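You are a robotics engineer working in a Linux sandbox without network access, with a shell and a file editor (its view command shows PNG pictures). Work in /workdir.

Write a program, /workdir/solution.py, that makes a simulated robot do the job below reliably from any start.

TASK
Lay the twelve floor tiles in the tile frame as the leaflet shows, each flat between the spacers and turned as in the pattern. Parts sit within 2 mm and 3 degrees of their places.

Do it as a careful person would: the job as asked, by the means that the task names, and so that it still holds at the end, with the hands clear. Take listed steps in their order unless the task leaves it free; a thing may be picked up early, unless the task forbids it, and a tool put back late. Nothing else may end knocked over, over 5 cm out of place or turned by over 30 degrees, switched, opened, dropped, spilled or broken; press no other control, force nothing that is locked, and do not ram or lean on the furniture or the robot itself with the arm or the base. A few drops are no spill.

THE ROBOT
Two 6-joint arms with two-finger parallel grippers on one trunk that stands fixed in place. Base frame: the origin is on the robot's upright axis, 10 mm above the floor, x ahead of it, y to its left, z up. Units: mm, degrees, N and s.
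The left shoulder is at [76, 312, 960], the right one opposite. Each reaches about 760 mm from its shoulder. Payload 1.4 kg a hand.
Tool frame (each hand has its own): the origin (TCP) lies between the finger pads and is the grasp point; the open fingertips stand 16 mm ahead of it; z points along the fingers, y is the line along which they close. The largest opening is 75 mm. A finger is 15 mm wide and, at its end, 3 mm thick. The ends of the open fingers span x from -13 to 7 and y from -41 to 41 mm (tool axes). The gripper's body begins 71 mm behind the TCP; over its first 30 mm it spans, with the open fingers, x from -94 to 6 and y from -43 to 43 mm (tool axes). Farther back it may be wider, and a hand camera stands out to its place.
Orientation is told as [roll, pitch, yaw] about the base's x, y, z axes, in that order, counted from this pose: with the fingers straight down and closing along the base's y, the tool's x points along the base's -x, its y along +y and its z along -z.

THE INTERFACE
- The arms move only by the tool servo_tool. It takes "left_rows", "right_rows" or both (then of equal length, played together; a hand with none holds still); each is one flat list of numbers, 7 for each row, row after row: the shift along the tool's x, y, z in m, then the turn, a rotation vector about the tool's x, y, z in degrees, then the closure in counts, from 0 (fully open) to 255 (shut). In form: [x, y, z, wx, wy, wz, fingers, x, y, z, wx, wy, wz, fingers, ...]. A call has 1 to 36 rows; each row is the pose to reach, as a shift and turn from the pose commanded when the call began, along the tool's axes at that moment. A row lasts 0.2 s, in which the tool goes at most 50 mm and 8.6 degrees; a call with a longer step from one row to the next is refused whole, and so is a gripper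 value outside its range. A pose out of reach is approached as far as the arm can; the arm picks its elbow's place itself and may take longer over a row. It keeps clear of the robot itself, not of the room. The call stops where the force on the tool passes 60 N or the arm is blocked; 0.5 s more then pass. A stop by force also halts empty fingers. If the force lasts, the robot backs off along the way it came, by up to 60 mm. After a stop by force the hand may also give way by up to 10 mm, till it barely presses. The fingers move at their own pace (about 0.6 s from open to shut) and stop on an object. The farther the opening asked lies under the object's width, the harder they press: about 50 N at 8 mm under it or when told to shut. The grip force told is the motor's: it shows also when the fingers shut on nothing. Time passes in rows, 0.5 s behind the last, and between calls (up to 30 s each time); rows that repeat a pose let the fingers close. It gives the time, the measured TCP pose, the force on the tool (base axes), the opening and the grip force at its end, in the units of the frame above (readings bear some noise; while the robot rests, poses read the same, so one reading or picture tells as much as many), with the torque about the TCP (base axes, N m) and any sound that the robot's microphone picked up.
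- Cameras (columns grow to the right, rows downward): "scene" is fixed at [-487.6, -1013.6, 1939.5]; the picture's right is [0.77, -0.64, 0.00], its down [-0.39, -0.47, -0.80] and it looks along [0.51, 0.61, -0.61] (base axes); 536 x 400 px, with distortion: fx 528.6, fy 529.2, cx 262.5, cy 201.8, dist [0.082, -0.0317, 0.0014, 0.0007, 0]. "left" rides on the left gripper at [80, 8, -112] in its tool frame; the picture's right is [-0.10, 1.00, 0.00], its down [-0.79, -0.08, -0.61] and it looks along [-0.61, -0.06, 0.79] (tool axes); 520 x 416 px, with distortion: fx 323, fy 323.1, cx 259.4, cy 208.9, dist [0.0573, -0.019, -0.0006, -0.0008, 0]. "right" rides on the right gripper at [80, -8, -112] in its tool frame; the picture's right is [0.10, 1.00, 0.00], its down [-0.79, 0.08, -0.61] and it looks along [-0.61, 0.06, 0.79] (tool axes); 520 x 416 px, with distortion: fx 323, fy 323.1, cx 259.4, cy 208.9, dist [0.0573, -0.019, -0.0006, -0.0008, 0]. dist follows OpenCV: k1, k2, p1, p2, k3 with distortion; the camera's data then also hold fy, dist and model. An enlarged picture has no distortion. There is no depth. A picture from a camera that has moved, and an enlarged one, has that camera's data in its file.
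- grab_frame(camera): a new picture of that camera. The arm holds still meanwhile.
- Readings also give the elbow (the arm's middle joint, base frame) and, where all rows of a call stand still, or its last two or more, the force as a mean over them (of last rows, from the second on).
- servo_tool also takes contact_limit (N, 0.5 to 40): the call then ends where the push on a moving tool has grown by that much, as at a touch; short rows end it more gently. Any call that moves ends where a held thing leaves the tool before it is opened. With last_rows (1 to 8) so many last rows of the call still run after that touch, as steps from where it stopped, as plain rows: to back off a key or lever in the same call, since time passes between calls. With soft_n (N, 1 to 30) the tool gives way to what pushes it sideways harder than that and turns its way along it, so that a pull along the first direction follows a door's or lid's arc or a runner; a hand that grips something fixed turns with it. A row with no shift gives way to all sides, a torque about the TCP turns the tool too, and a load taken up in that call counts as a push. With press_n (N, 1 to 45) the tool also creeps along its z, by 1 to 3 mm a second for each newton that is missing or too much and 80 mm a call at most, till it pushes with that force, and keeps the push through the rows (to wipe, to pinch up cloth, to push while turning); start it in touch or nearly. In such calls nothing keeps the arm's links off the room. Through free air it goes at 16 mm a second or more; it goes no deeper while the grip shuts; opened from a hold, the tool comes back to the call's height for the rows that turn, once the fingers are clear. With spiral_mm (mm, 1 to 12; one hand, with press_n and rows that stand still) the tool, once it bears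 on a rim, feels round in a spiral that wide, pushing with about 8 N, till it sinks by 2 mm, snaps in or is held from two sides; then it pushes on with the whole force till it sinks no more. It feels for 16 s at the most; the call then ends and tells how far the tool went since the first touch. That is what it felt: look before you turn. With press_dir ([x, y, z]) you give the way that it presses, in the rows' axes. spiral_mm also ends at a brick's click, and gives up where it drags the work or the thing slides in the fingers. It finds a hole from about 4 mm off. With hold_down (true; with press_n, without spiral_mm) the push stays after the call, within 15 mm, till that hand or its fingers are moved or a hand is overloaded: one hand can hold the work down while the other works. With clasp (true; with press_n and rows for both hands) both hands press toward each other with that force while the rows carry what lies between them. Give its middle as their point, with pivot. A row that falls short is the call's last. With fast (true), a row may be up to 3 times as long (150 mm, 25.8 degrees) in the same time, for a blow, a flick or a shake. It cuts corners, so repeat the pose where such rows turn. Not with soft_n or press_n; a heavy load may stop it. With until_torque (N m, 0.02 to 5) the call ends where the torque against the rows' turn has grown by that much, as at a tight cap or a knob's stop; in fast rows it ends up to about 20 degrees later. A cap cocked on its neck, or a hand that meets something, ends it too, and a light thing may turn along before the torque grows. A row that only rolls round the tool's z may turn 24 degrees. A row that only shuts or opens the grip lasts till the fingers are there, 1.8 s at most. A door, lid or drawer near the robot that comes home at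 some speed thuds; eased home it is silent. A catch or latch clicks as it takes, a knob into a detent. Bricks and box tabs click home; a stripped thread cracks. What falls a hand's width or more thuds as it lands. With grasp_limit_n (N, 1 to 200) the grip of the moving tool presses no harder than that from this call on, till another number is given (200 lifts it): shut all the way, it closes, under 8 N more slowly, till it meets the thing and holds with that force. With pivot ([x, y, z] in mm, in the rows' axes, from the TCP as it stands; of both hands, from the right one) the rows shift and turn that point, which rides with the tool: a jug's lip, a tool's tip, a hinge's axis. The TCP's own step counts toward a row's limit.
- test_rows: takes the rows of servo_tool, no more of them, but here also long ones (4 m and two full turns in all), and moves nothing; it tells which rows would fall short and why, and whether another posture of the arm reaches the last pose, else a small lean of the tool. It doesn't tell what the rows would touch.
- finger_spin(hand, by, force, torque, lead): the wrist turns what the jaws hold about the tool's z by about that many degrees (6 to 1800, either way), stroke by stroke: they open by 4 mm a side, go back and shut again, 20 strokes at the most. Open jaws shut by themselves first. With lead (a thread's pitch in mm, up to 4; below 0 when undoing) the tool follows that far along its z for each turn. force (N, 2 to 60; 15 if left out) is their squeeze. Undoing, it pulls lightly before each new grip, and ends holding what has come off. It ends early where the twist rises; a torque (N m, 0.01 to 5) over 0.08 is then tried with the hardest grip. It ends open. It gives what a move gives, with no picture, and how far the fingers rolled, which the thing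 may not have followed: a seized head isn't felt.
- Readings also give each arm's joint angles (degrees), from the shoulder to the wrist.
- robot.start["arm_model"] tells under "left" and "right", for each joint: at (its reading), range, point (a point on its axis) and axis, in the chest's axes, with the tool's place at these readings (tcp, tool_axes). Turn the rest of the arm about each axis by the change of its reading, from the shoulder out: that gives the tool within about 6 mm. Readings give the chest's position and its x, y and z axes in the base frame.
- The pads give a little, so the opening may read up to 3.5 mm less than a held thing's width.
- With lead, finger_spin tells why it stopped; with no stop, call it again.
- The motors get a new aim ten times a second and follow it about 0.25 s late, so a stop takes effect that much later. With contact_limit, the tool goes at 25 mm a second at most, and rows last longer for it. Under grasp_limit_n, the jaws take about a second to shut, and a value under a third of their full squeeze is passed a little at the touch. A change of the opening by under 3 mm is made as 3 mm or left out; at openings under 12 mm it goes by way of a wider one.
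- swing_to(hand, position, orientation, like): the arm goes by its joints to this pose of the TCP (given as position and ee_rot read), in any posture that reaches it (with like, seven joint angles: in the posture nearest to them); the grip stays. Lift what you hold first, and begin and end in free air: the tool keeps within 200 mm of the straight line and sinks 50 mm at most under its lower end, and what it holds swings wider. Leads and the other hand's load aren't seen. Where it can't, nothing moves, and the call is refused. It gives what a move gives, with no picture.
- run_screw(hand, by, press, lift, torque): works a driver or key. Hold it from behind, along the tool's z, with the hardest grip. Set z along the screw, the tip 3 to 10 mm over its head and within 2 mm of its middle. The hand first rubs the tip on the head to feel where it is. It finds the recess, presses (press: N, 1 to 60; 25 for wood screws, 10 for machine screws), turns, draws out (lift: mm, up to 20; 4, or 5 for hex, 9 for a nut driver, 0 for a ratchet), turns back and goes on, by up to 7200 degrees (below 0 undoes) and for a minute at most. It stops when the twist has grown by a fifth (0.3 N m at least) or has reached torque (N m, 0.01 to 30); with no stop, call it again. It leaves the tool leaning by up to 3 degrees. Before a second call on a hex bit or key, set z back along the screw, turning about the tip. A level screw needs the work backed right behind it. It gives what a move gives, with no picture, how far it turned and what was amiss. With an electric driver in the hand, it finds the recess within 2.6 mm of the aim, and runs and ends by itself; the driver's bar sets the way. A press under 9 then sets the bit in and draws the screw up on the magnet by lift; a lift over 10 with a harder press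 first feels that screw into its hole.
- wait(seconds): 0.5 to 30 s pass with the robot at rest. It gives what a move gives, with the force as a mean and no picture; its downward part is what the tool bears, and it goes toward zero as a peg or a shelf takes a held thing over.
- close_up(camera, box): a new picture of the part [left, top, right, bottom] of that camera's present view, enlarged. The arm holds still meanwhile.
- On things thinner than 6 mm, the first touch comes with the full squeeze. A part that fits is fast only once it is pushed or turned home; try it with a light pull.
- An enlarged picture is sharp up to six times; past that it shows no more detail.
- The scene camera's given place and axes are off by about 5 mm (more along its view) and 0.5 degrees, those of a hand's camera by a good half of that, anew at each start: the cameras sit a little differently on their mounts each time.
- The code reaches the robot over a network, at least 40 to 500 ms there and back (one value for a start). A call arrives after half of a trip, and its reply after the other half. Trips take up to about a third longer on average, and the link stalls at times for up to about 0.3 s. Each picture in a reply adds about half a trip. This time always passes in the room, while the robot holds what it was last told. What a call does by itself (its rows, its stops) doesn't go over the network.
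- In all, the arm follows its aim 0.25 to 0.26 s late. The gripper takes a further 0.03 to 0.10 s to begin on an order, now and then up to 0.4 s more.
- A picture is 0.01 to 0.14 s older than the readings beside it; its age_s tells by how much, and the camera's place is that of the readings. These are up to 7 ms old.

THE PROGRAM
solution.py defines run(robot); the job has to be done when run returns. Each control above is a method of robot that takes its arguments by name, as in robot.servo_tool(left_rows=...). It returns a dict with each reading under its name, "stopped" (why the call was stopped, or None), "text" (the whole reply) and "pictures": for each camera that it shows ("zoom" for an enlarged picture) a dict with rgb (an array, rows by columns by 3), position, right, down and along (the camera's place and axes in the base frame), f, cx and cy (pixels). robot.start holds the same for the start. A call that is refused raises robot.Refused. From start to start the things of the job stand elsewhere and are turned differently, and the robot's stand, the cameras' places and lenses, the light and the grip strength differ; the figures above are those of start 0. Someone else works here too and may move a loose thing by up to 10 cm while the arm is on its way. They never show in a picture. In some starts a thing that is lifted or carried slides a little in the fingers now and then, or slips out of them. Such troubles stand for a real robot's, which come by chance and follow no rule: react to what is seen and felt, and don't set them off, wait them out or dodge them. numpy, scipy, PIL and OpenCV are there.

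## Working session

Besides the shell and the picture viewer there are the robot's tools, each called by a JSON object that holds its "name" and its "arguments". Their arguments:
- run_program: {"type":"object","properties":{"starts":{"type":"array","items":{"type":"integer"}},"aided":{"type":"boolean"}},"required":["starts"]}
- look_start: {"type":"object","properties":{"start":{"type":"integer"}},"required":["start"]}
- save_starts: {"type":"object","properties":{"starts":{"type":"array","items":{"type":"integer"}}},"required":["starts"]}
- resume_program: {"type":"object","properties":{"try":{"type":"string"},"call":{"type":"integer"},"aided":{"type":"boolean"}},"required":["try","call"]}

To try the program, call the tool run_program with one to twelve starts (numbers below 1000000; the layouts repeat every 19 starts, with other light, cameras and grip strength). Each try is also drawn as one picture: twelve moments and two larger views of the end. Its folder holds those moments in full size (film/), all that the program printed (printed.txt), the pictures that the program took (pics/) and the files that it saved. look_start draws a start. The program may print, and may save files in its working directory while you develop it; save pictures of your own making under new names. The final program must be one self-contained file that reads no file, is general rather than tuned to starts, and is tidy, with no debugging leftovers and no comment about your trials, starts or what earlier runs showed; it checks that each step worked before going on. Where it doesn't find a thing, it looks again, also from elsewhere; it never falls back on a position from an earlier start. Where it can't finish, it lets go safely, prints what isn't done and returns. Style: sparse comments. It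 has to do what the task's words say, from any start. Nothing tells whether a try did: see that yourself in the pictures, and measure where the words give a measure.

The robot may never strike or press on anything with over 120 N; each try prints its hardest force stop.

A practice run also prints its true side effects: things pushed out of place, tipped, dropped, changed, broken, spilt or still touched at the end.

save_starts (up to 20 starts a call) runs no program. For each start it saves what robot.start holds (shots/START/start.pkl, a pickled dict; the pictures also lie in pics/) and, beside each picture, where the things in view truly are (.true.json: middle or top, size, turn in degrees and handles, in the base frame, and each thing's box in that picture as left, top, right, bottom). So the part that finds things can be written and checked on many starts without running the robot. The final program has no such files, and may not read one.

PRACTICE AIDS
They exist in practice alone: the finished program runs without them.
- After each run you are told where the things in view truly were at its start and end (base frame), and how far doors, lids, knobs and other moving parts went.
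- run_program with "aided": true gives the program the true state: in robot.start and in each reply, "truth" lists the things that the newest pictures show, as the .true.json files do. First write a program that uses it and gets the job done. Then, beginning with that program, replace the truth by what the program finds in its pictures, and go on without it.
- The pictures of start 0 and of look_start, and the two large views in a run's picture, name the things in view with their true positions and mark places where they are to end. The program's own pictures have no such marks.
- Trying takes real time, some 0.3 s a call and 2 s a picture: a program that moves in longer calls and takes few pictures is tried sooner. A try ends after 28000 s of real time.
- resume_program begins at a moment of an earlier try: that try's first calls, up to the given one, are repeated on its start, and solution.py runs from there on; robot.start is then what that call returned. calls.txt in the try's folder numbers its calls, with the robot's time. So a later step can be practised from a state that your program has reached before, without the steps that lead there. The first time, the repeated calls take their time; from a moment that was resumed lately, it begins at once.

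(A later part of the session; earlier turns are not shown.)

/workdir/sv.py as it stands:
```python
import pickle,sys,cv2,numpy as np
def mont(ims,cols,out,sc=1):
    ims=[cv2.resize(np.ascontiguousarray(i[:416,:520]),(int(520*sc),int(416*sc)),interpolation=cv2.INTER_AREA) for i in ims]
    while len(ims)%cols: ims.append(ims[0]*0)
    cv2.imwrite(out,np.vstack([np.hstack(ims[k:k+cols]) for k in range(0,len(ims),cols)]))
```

```bash
cd /workdir && cat src/c_shapes.py src/d_vision.py
```

```text
# ---------------------------------------------------------------- shapes
# A tile's origin is the middle of its top, with x toward the middle of the pattern.
# The frame's origin is the middle of the rim's top, with x along the long rows.

HALF, THICK, PITCH, ROUNDING, DECAL = 24.5, 16.0, 53.0, 0.56, 0.1
RIM_OUT, RIM_IN = (125.75, 99.15), (104.8, 78.3)
RIM_HEIGHT, BED, SPACER_TOP, SEATED_TOP = 21.0, -5.1, -1.0, 10.0
COLOURS = ("red", "blue", "yellow")
CHANNELS = ("white", "light", "lit", "green", "red", "blue", "yellow")
BLOOM = np.array([0.25, 0.25, 0.25, 0, 0, 0, 0])
ALWAYS = (0, 0, 0, -1)


def line(a, b, toward, channel, n, shown=ALWAYS, also=ALWAYS, rounding=0):
    """Edge points: place, tangent, the side where the channel is higher, the channel, the radius
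    by which the edge is rounded, and two planes beyond which the camera must be to see it."""
    a, b = np.array(a, float), np.array(b, float)
    return [np.r_[a + (b - a) * (k + 0.5) / n, (b - a) / norm(b - a), toward, CHANNELS.index(channel), rounding,
                  shown, also] for k in range(n)]


def arc(centre, radius, first, last, outward, channel, n):
    return [line((*centre, DECAL) + r @ (radius, -1, 0), (*centre, DECAL) + r @ (radius, 1, 0), outward * r[:, 0],
                 channel, 1)[0] for r in map(rz, np.linspace(first, last, n))]


def is_mark(colour, x, y):
    if colour == "red":
        r = np.hypot(x - 24.7, y - 24.7)
        return (r < 12.07) | (r > 28.67) & (r < 38.59)
    if colour == "blue":
        return (abs(y) < (x - 6.76) * 0.774) | (x < -3.78) & (x > -13.86)
    return abs(y) < (x + 17.64) * 0.4886


def mark_edges(colour):
    if colour == "red":
        return (arc((24.71, 24.71), 12.07, 198, 252, -1, "white", 8)
                + arc((24.71, 24.71), 28.67, 189, 261, 1, "white", 20)
                + arc((24.71, 24.71), 38.59, 187, 263, -1, "white", 26))
    if colour == "blue":
        edges = (line((-3.78, -23, DECAL), (-3.78, 23, DECAL), (-1, 0, 0), "white", 20)
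                 + line((-13.86, -23, DECAL), (-13.86, 23, DECAL), (1, 0, 0), "white", 20))
        for s in (-1, 1):
            edges += line((22.76, s * 12.38, DECAL), (8.76, s * 1.55, DECAL), (1, -s, 0), "white", 12)
        return edges
    edges = arc((24.43, 0), 8.37, 115, 245, -1, "light", 12)
    for s in (-1, 1):
        edges += line((21.36, s * 19.06, DECAL), (-14.64, s * 1.47, DECAL), (-0.5, s, 0), "lit", 22)
    return edges


def tile_edges(colour, with_foot):
    edges, h, top, foot = mark_edges(colour), HALF - ROUNDING, -ROUNDING, ROUNDING - 15.92
    for side in map(rz, (0, 90, 180, 270)):
        out = side[:, 0]
        far = line(side @ (h, -22, top), side @ (h, 22, top), side @ (-1, 0, -1), colour, 18, (*-out, -HALF),
                   rounding=ROUNDING)
        edges += [e for e in far if not any(is_mark(colour, *(e[:2] + d * e[3:5])) for d in (-2, 2))]
        if colour != "yellow":
            near = line(side @ (24.64, -24, DECAL), side @ (24.64, 24, DECAL), -out, "white", 32, (*out, 32))
            edges += [e for e in near if all(is_mark(colour, *(e[:2] + d * e[3:5])) for d in (-1.5, 1.5))]
        if with_foot:
            edges += line(side @ (h, -22, foot), side @ (h, 22, foot), side @ (-1, 0, 1), colour, 14, (*out, HALF),
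                          rounding=ROUNDING)
        for s in (-1, 1):
            edges += line(side @ (h, s * h, -1.5), side @ (h, s * h, -14), side @ (0, -s, 0), colour, 8,
                          (*out, 2 * HALF), (*-s * side[:, 1], -HALF), ROUNDING)[:8 if with_foot else 5]
    return np.array(edges)


def frame_edges():
    rim, spacers = [], []
    for k, side in enumerate(map(rz, (0, 90, 180, 270))):
        for size, z, toward, channel, beyond in ((RIM_OUT, 0, -1, "yellow", -1), (RIM_OUT, -4.1, -1, "yellow", 1),
                                                 (RIM_IN, 0, 1, "yellow", 1), (RIM_IN, BED, -1, "white", -1)):
            x, y = size[k % 2], size[1 - k % 2] - 3
            rim += line(side @ (x, -y, z), side @ (x, y, z), side @ (toward, 0, 0), channel, 50,
                        (*beyond * side[:, 0], beyond * x))
        across, along = ((4, 3), (3, 4))[k % 2]
        for i, j in itertools.product(range(1, across), range(along)):
            x, y = (i - across / 2) * PITCH + 1, (j - (along - 1) / 2) * PITCH
            spacers += line(side @ (x, y - 19, SPACER_TOP), side @ (x, y + 19, SPACER_TOP), side @ (-1, 0, -1),
                            "light", 9, (*-side[:, 0], -x))
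    return np.array(rim), np.array(spacers)


def finger_edges(opening):
    edges = []
    for s, (a, b, toward, n) in itertools.product((-1, 1), FINGER_OUTLINE):
        a, b = ((x, s * (y + opening / 2), z) for x, y, z in (a, b))
        edges += line(a, b, np.multiply(toward, (1, s, 1)), "green", n)
    return np.array(edges)


def tile_template(colour, yaw, cell):
    reach = int(27 / cell) * 3 + 1
    u, v = np.mgrid[-reach:reach + 1, -reach:reach + 1] * cell / 3
    x, y = np.tensordot(rz(-yaw)[:2, :2], (u, v), 1)
    paint = np.where(np.maximum(abs(x), abs(y)) < HALF, ~is_mark(colour, x, y), 0.35)
    return cv2.resize(paint.astype(np.float32), (len(u) // 3,) * 2, interpolation=cv2.INTER_AREA)


def frame_template(yaw, cell):
    reach = int(180 / cell)
    x, y = abs(np.tensordot(rz(-yaw)[:2, :2], np.mgrid[-reach:reach + 1, -reach:reach + 1] * cell, 1))
    off = abs(np.maximum(x - RIM_IN[0], y - RIM_IN[1]) - 10.4)
    return np.select([off < 10, off < 12, off < 22], [1.0, 0, -1.0]).astype(np.float32)


LOOSE_EDGES = {c: tile_edges(c, True) for c in COLOURS}
LAID_EDGES = {c: tile_edges(c, False) for c in COLOURS}
RIM_EDGES, SPACER_EDGES = frame_edges()
FINGER_OUTLINE = [((4.5, 0, 16), (-4, 0, 16), (0, -1, 0), 14),
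                  ((-9, 0, 11.2), (-19, 0, -2.1), (0, -1, 0), 8),
                  ((7, 3.09, 14), (7, 5.57, 0), (0, 1, 0), 14),
                  ((6.97, 0.4, 16), (6.68, 1.4, 16), (1, 0, 1), 3)]


def outline(x, y, n):
    t = np.linspace(-1, 1, n)
    return np.array([p for a in t for s in (-1, 1) for p in ((a * x, s * y, 0), (s * x, a * y, 0))])


TILE_CORNERS = list(itertools.product((-HALF, HALF), (-HALF, HALF), (-THICK, 0)))
TILE_OUTLINE, RIM_OUTLINE = outline(HALF, HALF, 15), outline(*RIM_OUT, 40)


class Cell:
    """A place in the pattern: every tile turns its x side (a red one its x-y corner) inward."""

    def __init__(self, column, row):
        x, y = (column - 1.5) * PITCH, (row - 1) * PITCH
        at_end, outer = column in (0, 3), row != 1
        self.column, self.row = column, row
        self.colour = "red" if at_end and outer else "blue" if at_end or outer else "yellow"
        inward = np.arctan2(-np.sign(y), -np.sign(x) * (at_end or not outer)) / RAD
        self.pose = pose((x, y, SEATED_TOP), rz(inward - 45 * (self.colour == "red")))
        self.laid, self.checked = None, False
# ---------------------------------------------------------------- seeing

WIDE, TIPS = (0, 0, 520, 416), (130, 110, 390, 318)
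RIGID = np.full(6, 1e-3)


def white_balance(picture):
    """Colour gains that turn the gripper's body, low in a wide picture, to its true grey."""
    grey = np.median(picture["rgb"][365:400, 170:350].reshape(-1, 3), axis=0) / (1, 1, 1.05) + 2
    return grey.mean() / grey


class View:
    """One undistorted picture from a hand camera, with the gripper masked out."""

    def __init__(self, picture, tool, camera, opening, gain):
        self.f, self.centre = picture["f"], np.array([picture["cx"], picture["cy"]])
        self.tool, self.pose = tool, tool @ camera
        self.rgb = np.asarray(picture["rgb"], np.float32) * gain.astype(np.float32)
        r, g, b = self.rgb.transpose(2, 0, 1)
        self.channels = np.array([self.rgb.min(2), self.rgb.mean(2), r, g, r - g, b - r, r - b])
        self.free = np.ones(r.shape, np.uint8)
        hulls = [itertools.product((-96, 9), (-80, 80), (-100, -54))]
        for s in (-1, 1):
            hulls += [[(x, s * (opening / 2 + y), z) for x, ys, z in part for y in ys] for part in (
                ((8, (-1, 4), 17), (-8, (-1, 4), 17), (11, (-1, 8), -4), (-29, (-1, 8), -4)),
                ((11, (-1, 8), -4), (-29, (-1, 8), -4), (12, (-1, 30), -56), (-80, (-1, 30), -56)))]
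        for hull in hulls:
            pixels = self.project(apply(tool, list(hull)))[0]
            cv2.fillConvexPoly(self.free, cv2.convexHull(np.round(pixels).astype(np.int32)), 0)
        self.free = cv2.erode(self.free, np.ones((3, 3)), borderValue=0)

    def project(self, points):
        local = (points - self.pose[:3, 3]) @ self.pose[:3, :3]
        return self.centre + self.f * local[..., :2] / np.maximum(local[..., 2:], 8), local

    def sample(self, image, pixels, **how):
        u, v = np.moveaxis(pixels.astype(np.float32), -1, 0)
        return cv2.remap(image, u, v, how.pop("way", cv2.INTER_LINEAR), **how)

    def shows(self, points, blockers=()):
        pixels, local = self.project(points)
        clear = (self.sample(self.free, pixels[None], way=cv2.INTER_NEAREST)[0] > 0) & (local[:, 2] > 30)
        box = np.array([[-HALF - 1, -HALF - 1, -THICK], [HALF + 1, HALF + 1, 0.7]])[:, None]
        for T in blockers:
            eye = apply(inv(T), self.pose[:3, 3])
            hits = (box - eye) / (apply(inv(T), points) - eye + 1e-9)
            enter, leave = hits.min(0).max(1), hits.max(0).min(1)
            clear &= (enter > leave) | (enter > 1)
        return clear

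    def find_edges(self, edges, T, reach, blockers=()):
        """Seeks each visible edge point across its edge; gives the points, the pixels found,
        the normals and how many points should show."""
        eye = apply(inv(T), self.pose[:3, 3])
        edges = edges[(edges[:, 11:].reshape(-1, 2, 4) @ (*eye, -1) > 0).all(1)]
        edges = edges[self.shows(apply(T, edges[:, :3]), blockers)]
        if not len(edges):
            return np.zeros((0, 3)), np.zeros((0, 2)), np.zeros((0, 2)), 0
        pixels, along, across = (self.project(apply(T, edges[:, :3] + 0.1 * d))[0]
                                 for d in (0, edges[:, 3:6], edges[:, 6:9]))
        along = (along - pixels) / norm(along - pixels, axis=1, keepdims=True)
        normal = along[:, ::-1] * (1, -1)
        normal *= np.sign(((across - pixels) * normal).sum(1, keepdims=True))
        depth = np.maximum(self.project(apply(T, edges[:, :3]))[1][:, 2], 30)
        outset = edges[:, 10] * self.f / depth + BLOOM[edges[:, 9].astype(int)]
        steps = np.arange(-np.ceil(reach) - 3, np.ceil(reach) + 3.1, 0.5)
        profile = np.zeros((len(edges), len(steps)))
        for c, aside in itertools.product(np.unique(edges[:, 9]), (-1, 0, 1)):
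            m = edges[:, 9] == c
            grid = (pixels + aside * along - outset[:, None] * normal)[m, None] + steps[:, None] * normal[m, None]
            profile[m] += self.sample(self.channels[int(c)], grid, borderMode=cv2.BORDER_REPLICATE) / 3
        slope = 2 * gaussian_filter1d(profile, 1.8, axis=1, order=1)
        peak = (slope >= np.roll(slope, 1, 1)) & (slope >= np.roll(slope, -1, 1))
        k = (slope * peak / (1 + (2 * steps / reach) ** 2))[:, 6:-6].argmax(1) + 6
        a, b, c = (slope[np.arange(len(k)), k + d] for d in (-1, 0, 1))
        shift = steps[k] + 0.25 * (a - c) / np.minimum(a - 2 * b + c, -1e-6)
        good = (b > 2.5) & (b >= a) & (b >= c)
        return edges[good, :3], (pixels + shift[:, None] * normal)[good], normal[good], len(edges)

    def plan(self, T, half, cell):
        """The picture as seen from straight above the xy plane of T, and where it is valid."""
        grid = np.mgrid[-half:half + 1, -half:half + 1, 0:1][..., 0].transpose(1, 2, 0) * cell
        pixels, local = self.project(apply(T, grid))
        valid = (self.sample(self.free, pixels, way=cv2.INTER_NEAREST) > 0) & (local[..., 2] > 30)
        valid &= local[..., 2] < 650
        return self.sample(cv2.GaussianBlur(self.rgb, (0, 0), 0.7), pixels), valid


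class Part:
    """A shape that rides on a body, with some play; after a fit, it tells how well it matched."""

    def __init__(self, edges, T=np.eye(4), play=RIGID, solid=False):
        self.edges, self.start, self.pose, self.play, self.solid = edges, T, T, np.array(play, float), solid
        self.matched = self.due = 0


def fit(view, T, doubt, parts, reaches, blockers=()):
    """Fits a body and its parts to the picture's edges; gives its pose and covariance (own axes)."""
    start, scale = T, view.f / max(norm(T[:3, 3] - view.pose[:3, 3]), 140)
    stiffness = np.concatenate([doubt] + [p.play for p in parts]) ** -2.0
    for reach in reaches:
        reach = max(2, reach * scale)
        found = [view.find_edges(p.edges, T @ p.pose, reach,
                                 [*blockers, *(T @ o.pose for o in parts if o.solid and o is not p)])
                 for p in parts]
        for _ in range(4):
            pairs = [(start, T)] + [(p.start, p.pose) for p in parts]
            H = np.diag(stiffness)
            pull = stiffness * np.concatenate([gap(inv(now) @ was, np.eye(4)) for was, now in pairs])
            for k, (part, (points, pixels, normal, due)) in enumerate(zip(parts, found)):
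                at, local = view.project(apply(T @ part.pose, points))
                miss = ((pixels - at) * normal).sum(1)
                slope = np.c_[normal, -(normal * local[:, :2]).sum(1) / local[:, 2]] * view.f / local[:, 2:]
                slope = slope @ view.pose[:3, :3].T @ T[:3, :3]
                own = slope @ part.pose[:3, :3]
                J = np.c_[slope, np.cross(apply(part.pose, points), slope) * RAD, own, np.cross(points, own) * RAD]
                weight = 2 / (1 + (miss / max(0.4, reach / 5)) ** 2)
                index = np.r_[0:6, 6 * k + 6:6 * k + 12]
                H[np.ix_(index, index)] += J.T * weight @ J
                pull[index] += J.T * weight @ miss
                part.matched, part.due = (1 / (1 + (miss / max(0.8, scale / 5)) ** 4)).sum(), due
            step = np.linalg.solve(H, pull).reshape(-1, 6)
            T = T @ moved(np.eye(4), step[0])
            for part, v in zip(parts, step[1:]):
                part.pose = part.pose @ moved(np.eye(4), v)
    return T, inv(H)[:6, :6]


class Tile:
    def __init__(self, colour, T, matched=0, share=0):
        self.colour, self.pose, self.matched, self.share = colour, T, matched, share
        self.sure = share > 0.72 and matched > 50


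def fit_tile(view, colour, T, blockers=(), edges=LOOSE_EDGES):
    fits = []
    for reaches in ((0.9, 0.7, 0.7), (4, 3, 1.5, 0.7, 0.7), (7, 5, 4, 3, 1.5, 0.7, 0.7)):
        part = Part(edges[colour])
        found, _ = fit(view, T, (6, 6, 10, 5, 5, 10), [part], reaches, blockers)
        fits.append(Tile(colour, found, part.matched, part.matched / max(part.due, 1)))
        if fits[-1].share > 0.92:
            break
    return max(fits, key=lambda tile: tile.share)


def paints(rgb):
    r, g, b = np.moveaxis(rgb / (rgb.max(-1, keepdims=True) + 8), -1, 0)
    hue = (g - b) / np.maximum(r - b, 0.05)
    warm = np.clip((r - b - 0.15) / 0.3, 0, 1)
    return {"red": warm * np.clip((0.55 - hue) / 0.2, 0, 1),
            "blue": np.clip((b - r - 0.12) / 0.25, 0, 1),
            "yellow": warm * np.clip((hue - 0.45) / 0.2, 0, 1) * np.clip((r - b - 0.15) / 0.4, 0, 1),
            "rim": np.clip((r - b - 0.2) / 0.35, 0, 1) * np.exp(-((hue - 0.42) / 0.3) ** 4)}


TEMPLATE_YAWS = np.arange(0, 360, 7.5)
TEMPLATES = {c: [tile_template(c, yaw, 2) for yaw in TEMPLATE_YAWS] for c in COLOURS}


def find_tiles(view, plane, radius, known=()):
    """Tiles whose tops lie about in the plane, within the radius of its origin."""
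    half = int(radius / 2) + 14
    rgb, valid = view.plan(plane, half, 2)
    paint, guesses = paints(rgb), [(0.6, t.colour, t.pose) for t in known if apart(t.pose, plane) < radius]
    for colour in COLOURS:
        image = np.where(valid, paint[colour], 0.3).astype(np.float32)
        scores = np.array([cv2.matchTemplate(image, t, cv2.TM_CCOEFF_NORMED) for t in TEMPLATES[colour]])
        best = scores.max(0) * (cv2.blur(paint[colour] * valid, (21, 21))[13:-13, 13:-13] > 0.2)
        for i, j in zip(*np.nonzero((best > 0.4) & (best == cv2.dilate(best, np.ones((9, 9)))))):
            spot = pose(2.0 * np.array([i + 13 - half, j + 13 - half, 0]), rz(TEMPLATE_YAWS[scores[:, i, j].argmax()]))
            guesses.append((best[i, j], colour, plane @ spot))
    tiles = []
    for _, colour, T in sorted(guesses, key=lambda g: -g[0])[:30]:
        if all(norm(T[:3, 3] - t.pose[:3, 3]) > 30 for t in tiles):
            tile = fit_tile(view, colour, T, [t.pose for t in tiles])
            if tile.sure and abs((inv(plane) @ tile.pose)[2, 3]) < 25:
                tiles.append(tile)
    return tiles


def guess_frame(view, plane, radius):
    """The best match of the rim near the plane's origin: its score and pose."""
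    half = int(radius / 4) + 45
    rgb, valid = view.plan(plane, half, 4)
    image = (np.where(valid, paints(rgb)["rim"] - 0.4, 0)).astype(np.float32)
    best = (0, plane)
    for yaw in range(0, 180, 3):
        template = frame_template(yaw, 4)
        _, score, _, (j, i) = cv2.minMaxLoc(cv2.matchTemplate(image, template, cv2.TM_CCORR))
        score /= (template > 0).sum()
        if score > best[0]:
            best = (score, plane @ pose(4.0 * np.array([i + 45 - half, j + 45 - half, 0]), rz(yaw)))
    return best


def fit_camera(pictures, mount):
    """The camera's place on the gripper, from pictures of the fingertips at known openings."""
    views = [View(p, np.eye(4), mount, opening, np.ones(3)) for p, opening in pictures]
    edges = [finger_edges(opening) for _, opening in pictures]
    shifts = np.mgrid[-7:7.1:0.35, -7:7.1:0.35, -6:7:2].reshape(3, -1).T @ mount[:3, :3].T
    score = 0
    for view, e in zip(views, edges):
        view.free[:] = 1
        blurred = cv2.GaussianBlur(view.channels[CHANNELS.index("green")], (0, 0), 1)
        outer, inner = (view.sample(blurred, view.project(e[:, :3] + d * e[:, 6:9] + shifts[:, None])[0])
                        for d in (0.6, -0.6))
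        score += np.tanh((outer - inner) / 15).sum(1)
    shift = shifts[score.argmax()]
    for reach in (5, 4, 3, 2, 2, 2):
        H, pull, matched = np.eye(3) / 25, -shift / 25, 0
        for view, e in zip(views, edges):
            points, pixels, normal, _ = view.find_edges(e, pose(shift), reach)
            at, local = view.project(points + shift)
            miss = ((pixels - at) * normal).sum(1)
            J = np.c_[normal, -(normal * local[:, :2]).sum(1) / local[:, 2]] * view.f / local[:, 2:] @ mount[:3, :3].T
            weight = 1 / (1 + (miss / (reach / 4)) ** 2)
            H, pull, matched = H + J.T * weight @ J, pull + J.T * weight @ miss, matched + (abs(miss) < 1).sum()
        shift = shift + np.linalg.solve(H, pull)
    return pose(-shift) @ mount, matched / sum(map(len, edges))
```

```bash
cd /workdir && cat src/e_bench.py src/f_plan.py
```

```text
# ---------------------------------------------------------------- what is known of the bench

ARM_DOUBT = np.array([0.8, 0.7, 1.2, 2, 2.5, 2.5, 8, 5, 6, 0.4, 0.7, 0.01])
LAID_PLAY = (0.7, 0.7, 0.1, 0.1, 0.1, 1)


class Bench:
    """The frame, the tiles, and each arm's errors, which are learnt from views of the frame."""

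    def __init__(self, arms):
        self.arms = arms
        self.cells = [Cell(column, row) for row in range(3) for column in range(4)]
        self.loose = []
        self.frame = None
        self.state = np.zeros(28)
        self.cov = np.diag(np.r_[ARM_DOUBT, ARM_DOUBT, np.full(4, 50)] ** 2)
        for arm in arms:
            self.update(lambda x: (self.tool(arm, x) - arm.reading)[:3, 3], np.full(3, 3.0))

    def tool(self, arm, state):
        x = state[12 * self.arms.index(arm):]
        return forward(arm.side, arm.q + x[:6]) @ moved(np.eye(4), x[6:12])

    def update(self, misfit, noise):
        """One Kalman step toward misfit(state) == 0."""
        error = misfit(self.state)
        H = np.array([misfit(self.state + d) - error for d in np.eye(28) * 0.01]).T * 100
        gain = self.cov @ H.T @ inv(H @ self.cov @ H.T + np.diag(noise ** 2))
        self.state, self.cov = self.state - gain @ error, self.cov - gain @ H @ self.cov
        for arm, x in zip(self.arms, self.state[:24].reshape(2, 12)):
            arm.offsets, arm.flange = x[:6], moved(np.eye(4), x[6:])

    def learn(self, arm, seen, afresh=False):
        """Takes in a sighting of the frame; afresh where it is new or has been moved."""
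        def frame(x):
            return pose(x[24:27], rz(x[27]))

        if afresh:
            self.state[24:] = *seen[:3, 3], yaw_of(seen)
            self.cov[24:], self.cov[:, 24:] = 0, 0
        self.cov[24:, 24:] += np.diag([50, 50, 50, 50] if afresh else [0.3, 0.3, 0, 0.1]) ** 2
        tool_in_frame = inv(seen) @ arm.tool
        self.update(lambda x: gap(frame(x) @ tool_in_frame, self.tool(arm, x)), np.repeat([1, 0.25], 3))
        self.frame = frame(self.state)

    def laid(self):
        return [c for c in self.cells if c.laid is not None]

    def missing(self):
        """How many tiles are neither laid nor known to lie about."""
        open_cells = [c.colour for c in self.cells if c.laid is None]
        return sum(max(0, open_cells.count(c) - sum(t.colour == c for t in self.loose)) for c in COLOURS)

    def on_frame(self, tile):
        return (abs(apply(inv(self.frame) @ tile.pose, TILE_OUTLINE)[:, :2]) < RIM_OUT).all(1).any()

    def covered(self, tile):
        return any(apart(t.pose, tile.pose) < 2 * HALF and t.pose[2, 3] > tile.pose[2, 3] + 4 for t in self.loose)

    def fit_frame(self, view, T, blockers=(), rough=False):
        """The frame's pose as this view shows it and how many edge points tell so, or None."""
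        rim, spacers = Part(RIM_EDGES), Part(SPACER_EDGES)
        tiles = [Part(LAID_EDGES[c.colour], c.laid, LAID_PLAY, solid=True) for c in self.laid()]
        if rough:
            T, _ = fit(view, T, (15, 15, 15, 4, 4, 5), [rim], (14, 12, 9, 6, 4),
                       [*blockers, *(T @ t.pose for t in tiles)])
        parts = [rim, spacers, *tiles]
        T, _ = fit(view, T, (5, 5, 5, 1, 1, 2), parts, (4, 3, 2, 1, 0.6, 0.6), blockers)
        matched = sum(p.matched for p in parts)
        if matched > 70 and matched > 0.6 * sum(p.due for p in parts):
            return T, rim.matched
        return None, 0

    def sight_frame(self, arm, view, blockers=()):
        """Follows the frame from close by; gives its pose where the arm now reckons it."""
        for rough in (False, True):
            seen, _ = self.fit_frame(view, self.frame, blockers, rough)
            if seen is not None and tilt_of(seen) < 3:
                self.learn(arm, seen, afresh=norm(gap(inv(seen) @ view.tool, inv(self.frame) @ view.tool)[:3]) > 6)
                correction = arm.tool @ inv(view.tool)
                view.tool, view.pose = arm.tool, correction @ view.pose
                return correction @ seen
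        raise FrameLost("the frame is not where it was")

    def sight_tiles(self, view, plane, radius):
        """Brings the list of loose tiles up to date within the radius of the plane's origin."""
        found = find_tiles(view, plane, radius, self.loose)
        for tile in list(self.loose):
            others = [t.pose for t in self.loose if t is not tile]
            inside = abs((inv(plane) @ tile.pose)[:2, 3]).max() < radius - 25
            in_sight = inside and view.shows(apply(tile.pose, 1.3 * TILE_OUTLINE), others).mean() > 0.9
            if in_sight or any(apart(tile.pose, t.pose) < 36 for t in found):
                self.loose.remove(tile)
        self.loose += found
        self.drop_laid()
        return [t for t in found if t in self.loose]

    def drop_laid(self):
        """Strikes the tiles that are laid from the list of loose ones."""
        for T in (self.frame @ c.laid for c in self.laid()):
            self.loose = [t for t in self.loose if apart(t.pose, T) > 22 or t.pose[2, 3] > T[2, 3] + 9]

    def seated(self, view, frame, cell):
        """The pose, in the frame, of a tile that lies flat and rightly turned in the cell, or None."""
        others = [frame @ c.laid for c in self.laid()]
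        tile = fit_tile(view, cell.colour, frame @ cell.pose, others, LAID_EDGES)
        off = gap(inv(frame @ cell.pose) @ tile.pose, np.eye(4))
        flat = Part(LAID_EDGES[cell.colour], cell.pose, LAID_PLAY)
        fit(view, frame, RIGID, [flat], (3, 2, 1, 0.6), others)
        shift = gap(inv(cell.pose) @ flat.pose, np.eye(4))
        self.note = (off, shift, tile.share, flat.matched / max(flat.due, 1), flat.due)
        level = tile.sure and norm(off[3:5]) < 3.5 and off[2] < 3
        if level and flat.matched > 0.7 * flat.due and abs(shift[:2]).max() < 1.7 and abs(shift[5]) < 2.6:
            return flat.pose

    def finger_room(self, tile, k):
        """The narrower of the two gaps that the fingers would stand in."""
        things = [apply(t.pose, TILE_OUTLINE) for t in self.loose if t is not tile]
        things += [apply(self.frame @ c.laid, TILE_OUTLINE) for c in self.laid()]
        x, y, z = apply(inv(tile.pose @ pose(rot=rz(90 * k))), np.vstack(things + [apply(self.frame, RIM_OUTLINE)])).T
        return (abs(y[(abs(x) < 19) & (z > -GRIP_DEPTH - 0.5)]) - HALF).min(initial=40)

    def neighbours(self, cell):
        """Directions, in the cell's own axes, in which laid tiles adjoin it."""
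        steps = [(inv(cell.pose) @ c.pose)[:3, 3] for c in self.laid()]
        return np.array([s / PITCH for s in steps if 1 < norm(s) < PITCH + 1]).reshape(-1, 3)


class FrameLost(Setback):
    pass
# ---------------------------------------------------------------- planning

GRIP_DEPTH = 5.5
LEANS = (0, 8, 16, 22, 28, 33, 38)
FINGERTIPS = np.array([(x, y, 16) for x in (-5.5, 6.5) for y in (-HALF, HALF)])


def grasp(k, lean):
    """The tool's pose on a tile: a shallow grip, so that the fingers need little room beside it."""
    rot = facing(90 * k, lean)
    p = -rot @ (min(3, lean / 5), 0, 16)
    p[2] = -GRIP_DEPTH - (FINGERTIPS @ rot.T)[:, 2].min()
    return pose(p, rot)


def effort(arm, T):
    """How awkward it is to work at this pose; infinite where it is out of reach."""
    margin = min(arm.margin(T), arm.margin(raised(T, 50)) + 2)
    if margin < 3:
        return np.inf
    overhang = apply(T, [(-94, y, -71) for y in (-50, 50)])[:, 0].max() - 640
    return 0.15 * max(0, 12 - margin) + 0.03 * max(0, overhang)


def holds(arms, T):
    """Every way to hold a tile at this pose, with its cost."""
    costs = {(arm, k, lean): effort(arm, T @ grasp(k, lean)) + lean / 25 + (lean / 30) ** 2
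             for arm in arms for k in range(4) for lean in LEANS}
    return {hold: cost for hold, cost in costs.items() if cost < np.inf}


def plan(bench, cell, spot, failures):
    """The best tile to take next, how to hold it, and where to set it down if it must be turned,
    handed over or cleared off the frame. None where no tile can be brought to the cell."""
    beside = bench.neighbours(cell)
    into = {hold: cost + 0.7 * abs(beside @ rz(90 * hold[1])[:, 1]).sum()
            for hold, cost in holds(bench.arms, bench.frame @ cell.pose).items()}
    yaws = [] if spot is None else range(0, 360, 15)
    stages = [(T, holds(bench.arms, T)) for T in (pose(spot, rz(yaw)) for yaw in yaws)]
    options = []
    for tile in bench.loose:
        fitting = tile.colour == cell.colour
        in_the_way = bench.on_frame(tile) or any(
            bench.covered(t) and apart(t.pose, tile.pose) < 2 * HALF for t in bench.loose)
        if bench.covered(tile) or not (fitting or in_the_way):
            continue
        rooms = [bench.finger_room(tile, k) for k in (0, 1)]
        out = {hold: cost + 0.5 * max(0, 16 - rooms[hold[1] % 2]) + 3 * max(0, 8 - rooms[hold[1] % 2]) - 100 * in_the_way
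               + sum(apart(tile.pose, T) < 20 and (4 + 8 * (k == hold[1])) for T, k in failures)
               for hold, cost in holds(bench.arms, tile.pose).items()}
        options += [(out[hold] + into[hold], tile, hold, None) for hold in out if fitting and hold in into]
        for T, there in stages:
            onward = min((there[hold] + into[hold] for hold in into if hold in there), default=np.inf)
            onward = min(onward, 30) if in_the_way else onward
            options += [(out[hold] + there[hold] + onward + 6, tile, hold, T) for hold in out if hold in there]
    cost, *choice = min(options, key=lambda option: option[0], default=(np.inf,))
    return choice if cost < np.inf else None
```

```bash
cd /workdir && cat src/g_job.py
```

```text
# ---------------------------------------------------------------- the job

BENCH_GUESS = 760
FRAME_SEARCH = [(500, 100), (480, 240), (520, -40), (400, 100), (600, 100), (480, 380), (480, -180)]
TILE_SEARCH = [(440, 330), (440, 520), (570, 520), (570, 330), (440, -180), (440, -380), (570, -380), (570, -180),
               (440, 80), (590, 80), (310, 80), (320, 400), (320, -250), (480, 680), (480, -540)]
PICK_LIMITS = np.array([1.2, 1.2, 0.7, 1.2, 1.2, 1.2])
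HOVER_LIMITS = np.array([1.5, 1.5, 3, 1.5, 1.5, 1.5])
CELL_LIMITS = np.array([0.4, 0.4, 1.8, 1.2, 1.2, 0.5])
SPACER_HEIGHT = THICK - SEATED_TOP + SPACER_TOP
UNDERSIDE = pose((0, 0, -THICK))
MOST_STEPS, MOST_SETBACKS = 120, 30


class Job:
    def __init__(self, robot):
        self.arms = [Arm(robot, name) for name in SIDES]
        self.bench = Bench(self.arms)
        self.spot, self.held, self.origin, self.frame_found = None, None, None, False
        self.failures, self.trail, self.given_up = [], [], 0

    # ---- getting about

    def rim_level(self):
        return BENCH_GUESS if self.bench.frame is None else self.bench.frame[2, 3]

    def lifted(self, T):
        return raised(T, max(0, self.rim_level() + 66 - T[2, 3]))

    def travel(self, arm, T):
        stations = [self.lifted(arm.tool), self.lifted(T), T]
        arm.go(*[B for A, B in zip([arm.tool] + stations, stations) if B is T or norm(gap(A, B)) > 2])

    def park(self, arm):
        if not arm.parked:
            self.travel(arm, pose((260, 470 * arm.side, 970), facing(0)))
            arm.parked = True

    def visit(self, arm, T):
        for other in self.arms:
            if other is not arm:
                self.park(other)
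        self.travel(arm, T)

    def look_at(self, point, distance=380, swing=0, arms=None):
        """Looks at a point with the first arm that can; gives the arm and the view, or Nones."""
        for arm in arms or sorted(self.arms, key=lambda a: (not a.holding, -a.side * (point[1] + 20))):
            T = arm.viewpoint(np.array(point, float), distance, swing)
            if T is not None:
                self.visit(arm, T)
                return arm, arm.look()
        return None, None

    # ---- finding things

    def calibrate_camera(self, arm):
        best = 0
        for y, lean in ((200, -10), (330, -10), (120, 10)):
            self.visit(arm, pose((270, y * arm.side, 900), facing(0, lean)))
            pictures = []
            for opening in (22, 49, FULL_OPENING):
                arm.grip(opening)
                pictures.append((arm.snap(TIPS), arm.width))
            camera, share = fit_camera(pictures, arm.mount)
            if share > best:
                arm.camera, best = camera, share
            if share > 0.8:
                break

    def catch_frame(self, arm, view, near, radius):
        """Seeks the whole frame in a view; gives its pose if sure, and else a guess or None."""
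        score, guess = guess_frame(view, pose(near), radius)
        if score < 0.15:
            return None, None
        if self.bench.frame is not None and abs(wrap(yaw_of(guess) - yaw_of(self.bench.frame))) > 90:
            guess = guess @ pose(rot=rz(180))
        blockers = [view.tool @ self.held.pose] if arm.holding else []
        seen, on_rim = self.bench.fit_frame(view, guess, blockers, rough=True)
        return seen if on_rim > 220 and tilt_of(seen) < 8 else None, guess

    def find_frame(self):
        known = [] if self.bench.frame is None else [self.bench.frame[:2, 3]]
        for swing, place in itertools.product((0, 35), known + FRAME_SEARCH):
            point = (*place, self.rim_level())
            for _ in range(3):
                arm, view = self.look_at(point, swing=swing)
                seen, guess = self.catch_frame(arm, view, point, 240) if arm else (None, None)
                if seen is not None:
                    self.bench.learn(arm, seen, afresh=True)
                    self.frame_found = True
                    return
                if guess is None:
                    break
                point = guess[:3, 3]
        raise Setback("the frame is nowhere to be seen")

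    def calibrate_arm(self, arm):
        for distance, swing in ((380, 0), (300, 50), (300, -50), (260, 0)):
            _, view = self.look_at(self.bench.frame[:3, 3], distance, swing, [arm])
            seen = view and self.catch_frame(arm, view, self.bench.frame[:3, 3], 48)[0]
            if seen is not None:
                self.bench.learn(arm, seen)
        arm.calibrated = True

    def survey(self):
        """Looks for missing tiles, first where one was last handled, and from ever new sides."""
        for (distance, swing), place in itertools.product(((340, 0), (300, 40), (300, -40)), self.trail + TILE_SEARCH):
            if self.bench.missing() <= self.given_up:
                break
            point = (*place, self.rim_level() + 7)
            arm, view = self.look_at(point, distance, swing)
            if arm:
                self.bench.sight_tiles(view, pose(point), 230)
        self.given_up = self.bench.missing()

    def spot_is_free(self, place):
        taken = [apply(self.bench.frame, RIM_OUTLINE)] + [apply(t.pose, 1.6 * TILE_OUTLINE) for t in self.bench.loose]
        return norm(np.vstack(taken)[:, :2] - place[:2], axis=1).min() > 60

    def find_spot(self):
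        """A bare patch of bench between the arms, for turning tiles and handing them over."""
        level, self.spot = self.rim_level() - RIM_HEIGHT, None
        for swing, centre in itertools.product((0, 30), ((310, 0), (310, -90), (310, 90), (420, -100))):
            arm, view = self.look_at((*centre, level), 330, swing)
            if not arm:
                continue
            rgb, valid = view.plan(pose((*centre, level)), 80, 2)
            image = np.log(cv2.medianBlur(np.clip(rgb, 1, 255).astype(np.uint8), 9) + 10.0)
            busy = (np.hypot(*np.gradient(image, axis=(0, 1))).max(2) > 0.035) | ~valid
            room = 2 * cv2.distanceTransform(np.pad(~busy, 1).astype(np.uint8), cv2.DIST_L2, 5)[1:-1, 1:-1]
            places = centre + 2 * (np.argwhere(room[::3, ::3] > 55) * 3 - 80)
            for place in sorted(places, key=lambda p: norm(p - (310, 0))):
                if place[0] >= 250 and self.spot_is_free(place):
                    self.spot = np.array([*place, level + THICK])
                    return

    def sight_held(self, arm, view):
        """Measures how the tile sits between the fingers."""
        expected = view.tool @ self.held.pose
        tile = fit_tile(view, self.held.colour, expected, edges=LAID_EDGES)
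        if not tile.sure:
            tile = next((t for t in find_tiles(view, expected, 24) if t.colour == self.held.colour), tile)
        if not (tile.sure and arm.holding):
            raise Setback("the tile is not seen in the fingers")
        self.held.pose = inv(view.tool) @ tile.pose
        return tile.pose

    def sight_cell(self, arm, cell):
        view = arm.look()
        tile = self.sight_held(arm, view)
        return self.bench.sight_frame(arm, view, [tile]) @ cell.pose

    # ---- handling a tile

    def pick(self, tile, hold):
        """Takes the tile up; False where it turns out to lie otherwise than planned."""
        arm, k, lean = hold
        self.trail = [tile.pose[:2, 3]]
        self.visit(arm, raised(tile.pose @ grasp(k, lean), 38))
        found = self.bench.sight_tiles(arm.look(), pose(tile.pose[:3, 3]), 150)
        same = [t for t in found if t.colour == tile.colour and apart(t.pose, tile.pose) < 25
                and abs(wrap(yaw_of(t.pose) - yaw_of(tile.pose))) < 10]
        if tile in self.bench.loose:
            self.bench.loose.remove(tile)
        if not same or self.bench.covered(same[0]):
            return False
        tile = same[0]
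        self.failures.append((tile.pose, k))
        self.reach_round(arm, tile, grasp(k, lean), self.bench.finger_room(tile, k))
        self.held, self.origin = Tile(tile.colour, inv(arm.tool) @ tile.pose), tile.pose
        self.bench.loose.remove(tile)
        arm.grip(0)
        if not arm.holding:
            raise Setback("the fingers shut on something else")
        arm.go(raised(arm.tool, 20), pace=6)
        self.failures.pop()
        return True

    def reach_round(self, arm, tile, hand, room):
        """Brings the open fingers down on either side of the tile."""
        spare = np.clip((room - 3) / 2, 0.8, 8)
        arm.grip(2 * (HALF + spare))
        above = tile.pose @ pose((0, 0, GRIP_DEPTH + 7)) @ hand
        arm.go(above, pace=10)
        arm.settle(above, HOVER_LIMITS * min(1, spare / 3))
        arm.go(tile.pose @ hand, pace=4)
        for _ in range(4):
            arm.settle(tile.pose @ hand, PICK_LIMITS)
            seen = fit_tile(arm.look(), tile.colour, tile.pose, [t.pose for t in self.bench.loose if t is not tile])
            if not seen.sure:
                raise Setback("the tile is not between the fingers")
            tile.pose = seen.pose
            if arm.misfit(tile.pose @ hand, PICK_LIMITS, np.eye(4))[0] < 1.5:
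                return
        raise Setback("the fingers do not get round the tile")

    def let_go(self, arm, opening):
        arm.grip(opening)
        self.held = None
        arm.sink(-8)
        arm.go(raised(arm.tool, 30), pace=10)
        arm.grip(FULL_OPENING)

    def set_down(self, arm, T):
        """Lowers the tile till the bench bears it."""
        self.visit(arm, raised(T, 25) @ inv(self.held.pose))
        with contextlib.suppress(Setback):
            self.sight_held(arm, arm.look())
        target = T @ inv(self.held.pose)
        arm.go(raised(target, 8), pace=8)
        arm.settle(raised(target, 8), 2 * HOVER_LIMITS)
        for depth in (8, 14, 20):
            arm.go(raised(target, -depth), pace=3)
            if arm.tool[2, 3] > target[2, 3] - depth + 4:
                break
        self.bench.loose.append(Tile(self.held.colour, arm.tool @ self.held.pose))
        self.let_go(arm, 2 * HALF + 10)

    def lay(self, arm, cell):
        away = -2 * self.bench.neighbours(cell).sum(0)
        self.visit(arm, self.bench.frame @ cell.pose @ pose(away + (0, 0, 34)) @ inv(self.held.pose))
        for attempt in range(5):
            seat = self.sight_cell(arm, cell)
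            above, beside = (seat @ pose(away + (0, 0, height)) @ inv(self.held.pose) for height in (24, 11))
            if arm.margin(seat @ inv(self.held.pose)) < 0:
                raise Setback("the cell is out of reach with this hold")
            arm.go(above, pace=8)
            arm.settle(above, HOVER_LIMITS)
            arm.go(beside, pace=4)
            if self.insert(arm, cell, (0, 0, 0.5, -0.5, 0.8)[attempt]):
                self.let_go(arm, 2 * HALF + 3)
                return
            arm.sink(-8)
            arm.go(above, pace=6)
        raise Setback("the tile does not go into its cell")

    def insert(self, arm, cell, outward):
        """Centres the tile just over the spacers and sinks it; True if it is then between them."""
        for attempt in range(6):
            seat = self.sight_cell(arm, cell)
            target = pose(rz(arm.q[0])[:, 0] * outward) @ seat @ pose((0, 0, SPACER_HEIGHT + 4.5 - THICK))
            point = self.held.pose @ UNDERSIDE
            if arm.misfit(target, CELL_LIMITS, point, 5.2)[0] < 1.3 + 0.1 * attempt:
                break
            arm.settle(target, CELL_LIMITS, point, 5.2)
        else:
            return False
        for _ in range(3):
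            height = (inv(seat) @ arm.tool @ self.held.pose)[2, 3]
            if height < 2:
                break
            arm.sink(height)
        seat = self.sight_cell(arm, cell)
        return apply(inv(seat) @ arm.tool @ self.held.pose, TILE_OUTLINE)[:, 2].max() < SPACER_HEIGHT - 0.3

    def inspect(self, cell):
        """Looks closely at a cell, and counts its tile as laid only if it is seated there."""
        bench, cell.laid, view = self.bench, None, None
        for swing in (0, 40, -40):
            arm, new_view = self.look_at((bench.frame @ cell.pose)[:3, 3], 235, swing,
                                         sorted(self.arms, key=lambda a: a.parked))
            if not arm:
                continue
            view = new_view
            frame = bench.sight_frame(arm, view, [bench.frame @ cell.pose])
            cell.laid = bench.seated(view, frame, cell)
            if cell.laid is not None:
                bench.drop_laid()
                return True
        if view:
            bench.sight_tiles(view, bench.frame @ cell.pose, 120)
        return False

    # ---- the whole job

    def fill(self, cell):
        """One step toward having the cell filled; False where no tile can be brought to it."""
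        bench = self.bench
        seat = bench.frame @ cell.pose
        self.failures = self.failures[-12:]
        if any(t.colour == cell.colour and (abs(gap(t.pose, seat)) < 6).all() for t in bench.loose) and self.inspect(cell):
            return True
        if self.spot is None or not self.spot_is_free(self.spot):
            self.find_spot()
        choice = plan(bench, cell, self.spot, self.failures)
        if choice is None:
            return False
        tile, hold, stage = choice
        if self.pick(tile, hold):
            if stage is None:
                self.lay(hold[0], cell)
                self.trail = [seat[:2, 3]]
                self.inspect(cell)
            else:
                self.set_down(hold[0], stage)
        return True

    def free_hands(self):
        """Sets down a tile that is still held, and draws closed fingers clear."""
        for arm in self.arms:
            if arm.holding and self.held:
                if self.spot is None or not self.spot_is_free(self.spot):
                    self.find_spot()
                spot = self.origin[:3, 3] if self.spot is None else self.spot
                places = [pose(spot, rz(yaw)) for yaw in range(0, 360, 15)]
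                self.set_down(arm, max(places, key=lambda T: arm.margin(T @ inv(self.held.pose))))
            elif arm.closure:
                self.trail.insert(0, arm.tool[:2, 3])
                self.let_go(arm, arm.width + 4)

    def step(self):
        """Does the next thing that is due; False when there is none."""
        for arm in self.arms:
            if arm.camera is arm.mount:
                self.calibrate_camera(arm)
        if not self.frame_found:
            self.find_frame()
        self.free_hands()
        for arm in self.arms[::-1]:
            if not arm.calibrated:
                self.calibrate_arm(arm)
        self.survey()
        if any(self.fill(cell) for cell in self.order() if cell.laid is None):
            for cell in self.bench.cells:
                cell.checked = False
            return True
        for cell in self.order():
            if cell.laid is not None and not cell.checked:
                cell.checked = self.inspect(cell)
                if not cell.checked:
                    return True
        return False

    def order(self):
        """Row by row from the far one, and along each row toward the robot."""
        row_way, column_way = np.sign(self.bench.frame[0, [1, 0]] + 1e-9)
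        return sorted(self.bench.cells, key=lambda c: (-row_way * c.row, -column_way * c.column))

    def work(self):
        setbacks = 0
        for _ in range(MOST_STEPS):
            try:
                if not self.step():
                    break
            except Setback as setback:
                print(f"Setback: {setback}.")
                self.frame_found &= not isinstance(setback, FrameLost)
                setbacks += 1
                if setbacks > MOST_SETBACKS:
                    break
        for _ in range(3):
            with contextlib.suppress(Setback):
                self.free_hands()
                for arm in self.arms:
                    self.park(arm)
        undone = [f"{c.colour} tile in row {c.row + 1}, column {c.column + 1}" for c in self.bench.cells if not c.checked]
        print("Not laid, or not seen to be seated: " + "; ".join(undone) if undone else "All twelve tiles are laid.")


def run(robot):
    Job(robot).work()
```

```bash
cd /workdir && cat dev/trace.py tr.sh lib.py d1.py; ls keep runs; du -sh keep runs; df -h . | tail -1
```

```text
import pickle, time, traceback, functools
np.set_printoptions(precision=2,suppress=True,linewidth=220,floatmode='fixed')
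OUT=open('trace.txt','w'); VIEWS=[]; N={'calls':0}; JOB=[]; DEPTH=[0]
def say(*a):
    print(f"[{N['calls']:4d}]"+' '*DEPTH[0],*a,file=OUT,flush=True)
class Counted:
    def __init__(s,r): s.r=r; s.start=r.start; s.Refused=r.Refused
    def __getattr__(s,n):
        def f(**k):
            N['calls']+=1; d=getattr(s.r,n)(**k); N['last']=d
            if d.get('stopped') or 'as far as' in d['text'] or 'sound' in d['text']: say('REPLY',n,d.get('stopped'),[l for l in d['text'].split('\n') if not l.startswith(('left_','right_','chest','time_s'))])
            return d
        return f
def show(x):
    if isinstance(x,np.ndarray) and x.shape==(4,4): return f"<{x[:3,3]} y{yaw_of(x):.1f} t{tilt_of(x):.1f}>"
    if isinstance(x,Arm): return x.name[0].upper()
    if isinstance(x,Tile): return f"{x.colour}{show(x.pose)} {x.share:.2f}/{x.matched:.0f}"
    if isinstance(x,Cell): return f"cell{x.column}{x.row}"
    if isinstance(x,View): return f"v{x.n}"
    if isinstance(x,(list,tuple)): return '('+', '.join(map(show,x))+')'
    if isinstance(x,float): return f'{x:.2f}'
    if isinstance(x,(Job,Bench)): return ''
    return str(x)
def wrapf(owner,name,before=True,after=None):
    f=owner[name] if isinstance(owner,dict) else getattr(owner,name)
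    def g(*a,**k):
        if before: say(name,*map(show,a))
        DEPTH[0]+=1; c=N['calls']
        try: r=f(*a,**k)
        except Setback as e:
            if name=='step': say('!!',e)
            raise
        finally: DEPTH[0]-=1
        if after: say(' ->',name,after(r,a,k,N['calls']-c))
        return r
    if isinstance(owner,dict): owner[name]=g
    else: setattr(owner,name,g)
_look=Arm.look; _snap=Arm.snap
def snap(s,box):
    p=_snap(s,box); N['pic']=p; N['snaps']=N.get('snaps',0)+1; return p
_enlarge=Arm.enlarge
def enlarge(s,w,T):
    v=record(s,_enlarge(s,w,T)); VIEWS[-1].update(wide=w.n,at=T); return v
def look(s): return record(s,_look(s))
def record(s,v):
    v.n=N['calls']; j=JOB[0]; p=dict(N['pic']); p.pop('rgb')
    VIEWS.append(dict(n=v.n,tag=N.get('tag'),idx=N['snaps']-1,arm=s.name,pic=p,tool=v.tool,camera=s.camera,width=s.width,gain=np.median(s.gains,axis=0),q=s.q,frame=j.bench.frame,
      laid=[c.laid for c in j.bench.cells],held=j.held and (j.held.colour,j.held.pose),loose=[(t.colour,t.pose) for t in j.bench.loose])); return v
Arm.look=look; Arm.enlarge=enlarge; Arm.snap=snap
G=globals()
def rel(T): return gap(T,np.eye(4))
for n in ('set_down','find_frame','find_spot','fill'):
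    if hasattr(Job,n): wrapf(Job,n)
wrapf(Job,'pick',True,lambda r,a,k,c:f"{r} w={a[2][0].width} f={a[2][0].reply[a[2][0].name+'_gripper_force']} calls={c}")
wrapf(Job,'step',False)
wrapf(Job,'insert',False,lambda r,a,k,c:f"{r} calls={c}")
wrapf(Bench,'seated',False,lambda r,a,k,c:f"{show(a[3])} {r is not None} {show(a[0].note)}")
wrapf(Job,'sight_cell',False,lambda r,a,k,c:f"off {rel(inv(r)@a[1].tool@a[0].held.pose)} tips {apply(inv(a[0].held.pose),FINGERTIPS)[:,2].min():.1f}")
wrapf(Job,'catch_frame',False,lambda r,a,k,c:show(r))
wrapf(Bench,'sight_tiles',False,lambda r,a,k,c:f"{len(r)} found, {len(a[0].loose)} loose")
wrapf(Arm,'settle',False,lambda r,a,k,c:f"calls={c} {a[0].misfit(a[1],a[2],a[3] if len(a)>3 else np.eye(4),a[4] if len(a)>4 else 0)[0]:.2f}")
_sink=Arm.sink
def sink(s,d):
    b=s.tool; _sink(s,d); d>0 and say('sink',round(d,1),gap(s.tool,b)[:3])
Arm.sink=sink
wrapf(G,'fit_camera',False,lambda r,a,k,c:f"{r[0][:3,3]-a[1][:3,3]} {r[1]:.2f}")
wrapf(G,'plan',False,lambda r,a,k,c:show(r))
_learn=Bench.learn; OBS=[]
def learn(s,arm,seen,afresh=False):
    OBS.append((N['calls'],arm.name,arm.q,inv(arm.tool)@seen,afresh))
    if s.frame is not None:
        e=gap(s.frame@inv(seen)@arm.tool,arm.tool)
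        if afresh or norm(e[:3])>2.5 or norm(e[3:])>1: say('learn',arm.name,afresh,e)
    _learn(s,arm,seen,afresh)
Bench.learn=learn
_init=Job.__init__
def init(s,robot): JOB.append(s); _init(s,robot)
Job.__init__=init
_run=run
def run(robot):
    t=time.time()
    try: _run(Counted(robot))
    except Exception: say(traceback.format_exc()); print(traceback.format_exc()[-600:])
    finally:
        say('state',JOB[0].bench.state,'spot',JOB[0].spot,'real',round(time.time()-t),'cpu',round(time.process_time()))
        pickle.dump(dict(views=VIEWS,obs=OBS),open('log.pkl','wb'))
#!/bin/bash
# compact trace: tr.sh RUN from to
awk -v a=${2:-0} -v b=${3:-99999} '{n=substr($0,2,4)+0} n>=a&&n<=b' runs/$1/trace.txt | grep -v "settle\|catch_frame\|^.......... *pick  \|fill \|learn\|REPLY" | awk '/sight_cell/{n++; if(n>1) next} !/sight_cell|sink/{n=0} {print}' | grep -v sink | tr -s ' ' | cut -c1-140
import glob,pickle,sys,json,time
for f in sorted(glob.glob('/workdir/src/[a-h]_*.py')): exec(compile(open(f).read(),f,'exec'))
from sv import mont
np.set_printoptions(precision=2,suppress=True,linewidth=200,floatmode='fixed')
def truth(s):
    out={}
    for f in sorted(glob.glob(f'/workdir/shots/{s}/pics/*.true.json')):
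        for t in json.load(open(f))['things']: out[(t['name'],*t['centre'][:2])]=t
    return list(out.values())
def dots(im,view,pts,c=(0,255,0),r=0):
    for p in view.project(pts)[0]:
        if abs(p).max()<2000: cv2.circle(im,(int(round(p[0])),int(round(p[1]))),r,c,-1)
def bgr(view): return np.clip(view.rgb[...,::-1],0,255).astype(np.uint8).copy()
class Run:
    def __init__(s,d):
        s.d=d if d.startswith('runs') else 'runs/'+d; L=pickle.load(open(s.d+'/log.pkl','rb')); s.V={v['n']:v for v in L['views']}; s.obs=L['obs']
        import os,shutil
        k='keep/'+s.d[5:]
        if not os.path.exists(k): os.makedirs('keep',exist_ok=True); shutil.move(s.d+'/pics',k)
        s.files=sorted(glob.glob(k+'/*_zoom.png'),key=lambda f:int(f.split('/')[-1].split('_')[0]))
        for i,v in enumerate(L['views']): v.setdefault('idx',i+6)
    def view(s,n):
        e=s.V[n]; p=dict(e['pic'],rgb=cv2.imread(s.files[e['idx']])[...,::-1])
        v=View(p,e['tool'],e['camera'],e['width'],e['gain']); b=Bench.__new__(Bench); b.cells=[Cell(c,r) for r in range(3) for c in range(4)]
        for c,l in zip(b.cells,e['laid']): c.laid=l
        b.frame=e['frame']; b.loose=[Tile(c,T) for c,T in e['loose']]
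        return v,b,e
def overlay(v,items,sc=2,box=None):
    im=cv2.resize(bgr(v),None,fx=sc,fy=sc,interpolation=cv2.INTER_CUBIC)
    for edges,T,bl in items:
        P,px,n,due=v.find_edges(edges,T,2,bl); eye=apply(inv(T),v.pose[:3,3]); E=edges[(edges[:,11:].reshape(-1,2,4)@(*eye,-1)>0).all(1)]
        if len(E):
            E=E[v.shows(apply(T,E[:,:3]),bl)]
            for p in v.project(apply(T,E[:,:3]))[0]: cv2.circle(im,tuple(int(round(x)) for x in (p+.5)*sc-.5),1,(255,0,255),-1)
        at=v.project(apply(T,P))[0]; m=((px-at)*n).sum(1)
        for p in at[abs(m)<.9]: cv2.circle(im,tuple(int(round(x)) for x in (p+.5)*sc-.5),1,(0,255,0),-1)
    return im if box is None else im[box[1]*sc:box[3]*sc,box[0]*sc:box[2]*sc]
def grid(ims,cols,out='v/tmp.png'):
    ims=list(ims)
    while len(ims)%cols: ims.append(ims[0]*0)
    cv2.imwrite(out,np.vstack([np.hstack(ims[k:k+cols]) for k in range(0,len(ims),cols)]))
FRAME_EDGES=np.vstack([RIM_EDGES,SPACER_EDGES])
from lib import *
def pairs(tags,runs=None):
    for d in runs or sorted(glob.glob('runs/016_start*')):
        R=Run(d)
        for n,e in R.V.items():
            if 'wide' in e and e['tag'] and e['tag'][0] in tags:
                w,b,_=R.view(e['wide']); z,_,_=R.view(n); yield d.split('start')[1],e,w,z,b
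if __name__=='__main__':
    ims=[]
    for s,e,w,z,b in pairs(['touch']):
        im=cv2.resize(bgr(z),(260,208),interpolation=cv2.INTER_AREA); cv2.putText(im,f"{s} {e['n']} {e['tag'][2:]}",(3,14),0,.5,(0,255,0)); ims.append(im)
    grid(ims,7)
keep:
016_start0
016_start11
016_start13
016_start17
016_start3
016_start4
016_start6

runs:
002_start1
003_start8
004_start8
005_start8
006_start8
007_start8
008_start3
008_start8
009_start8
010_start0
010_start1
010_start10
010_start11
010_start12
010_start2
010_start3
010_start4
010_start5
010_start6
010_start7
010_start9
011_start9
012_start9
013_start0
013_start11
013_start3
013_start6
014_start11
015_start6
016_start0
016_start11
016_start13
016_start17
016_start3
016_start4
016_start6
302M	keep
249M	runs
/dev/vda        252G  2.3G   79G   3% /
```

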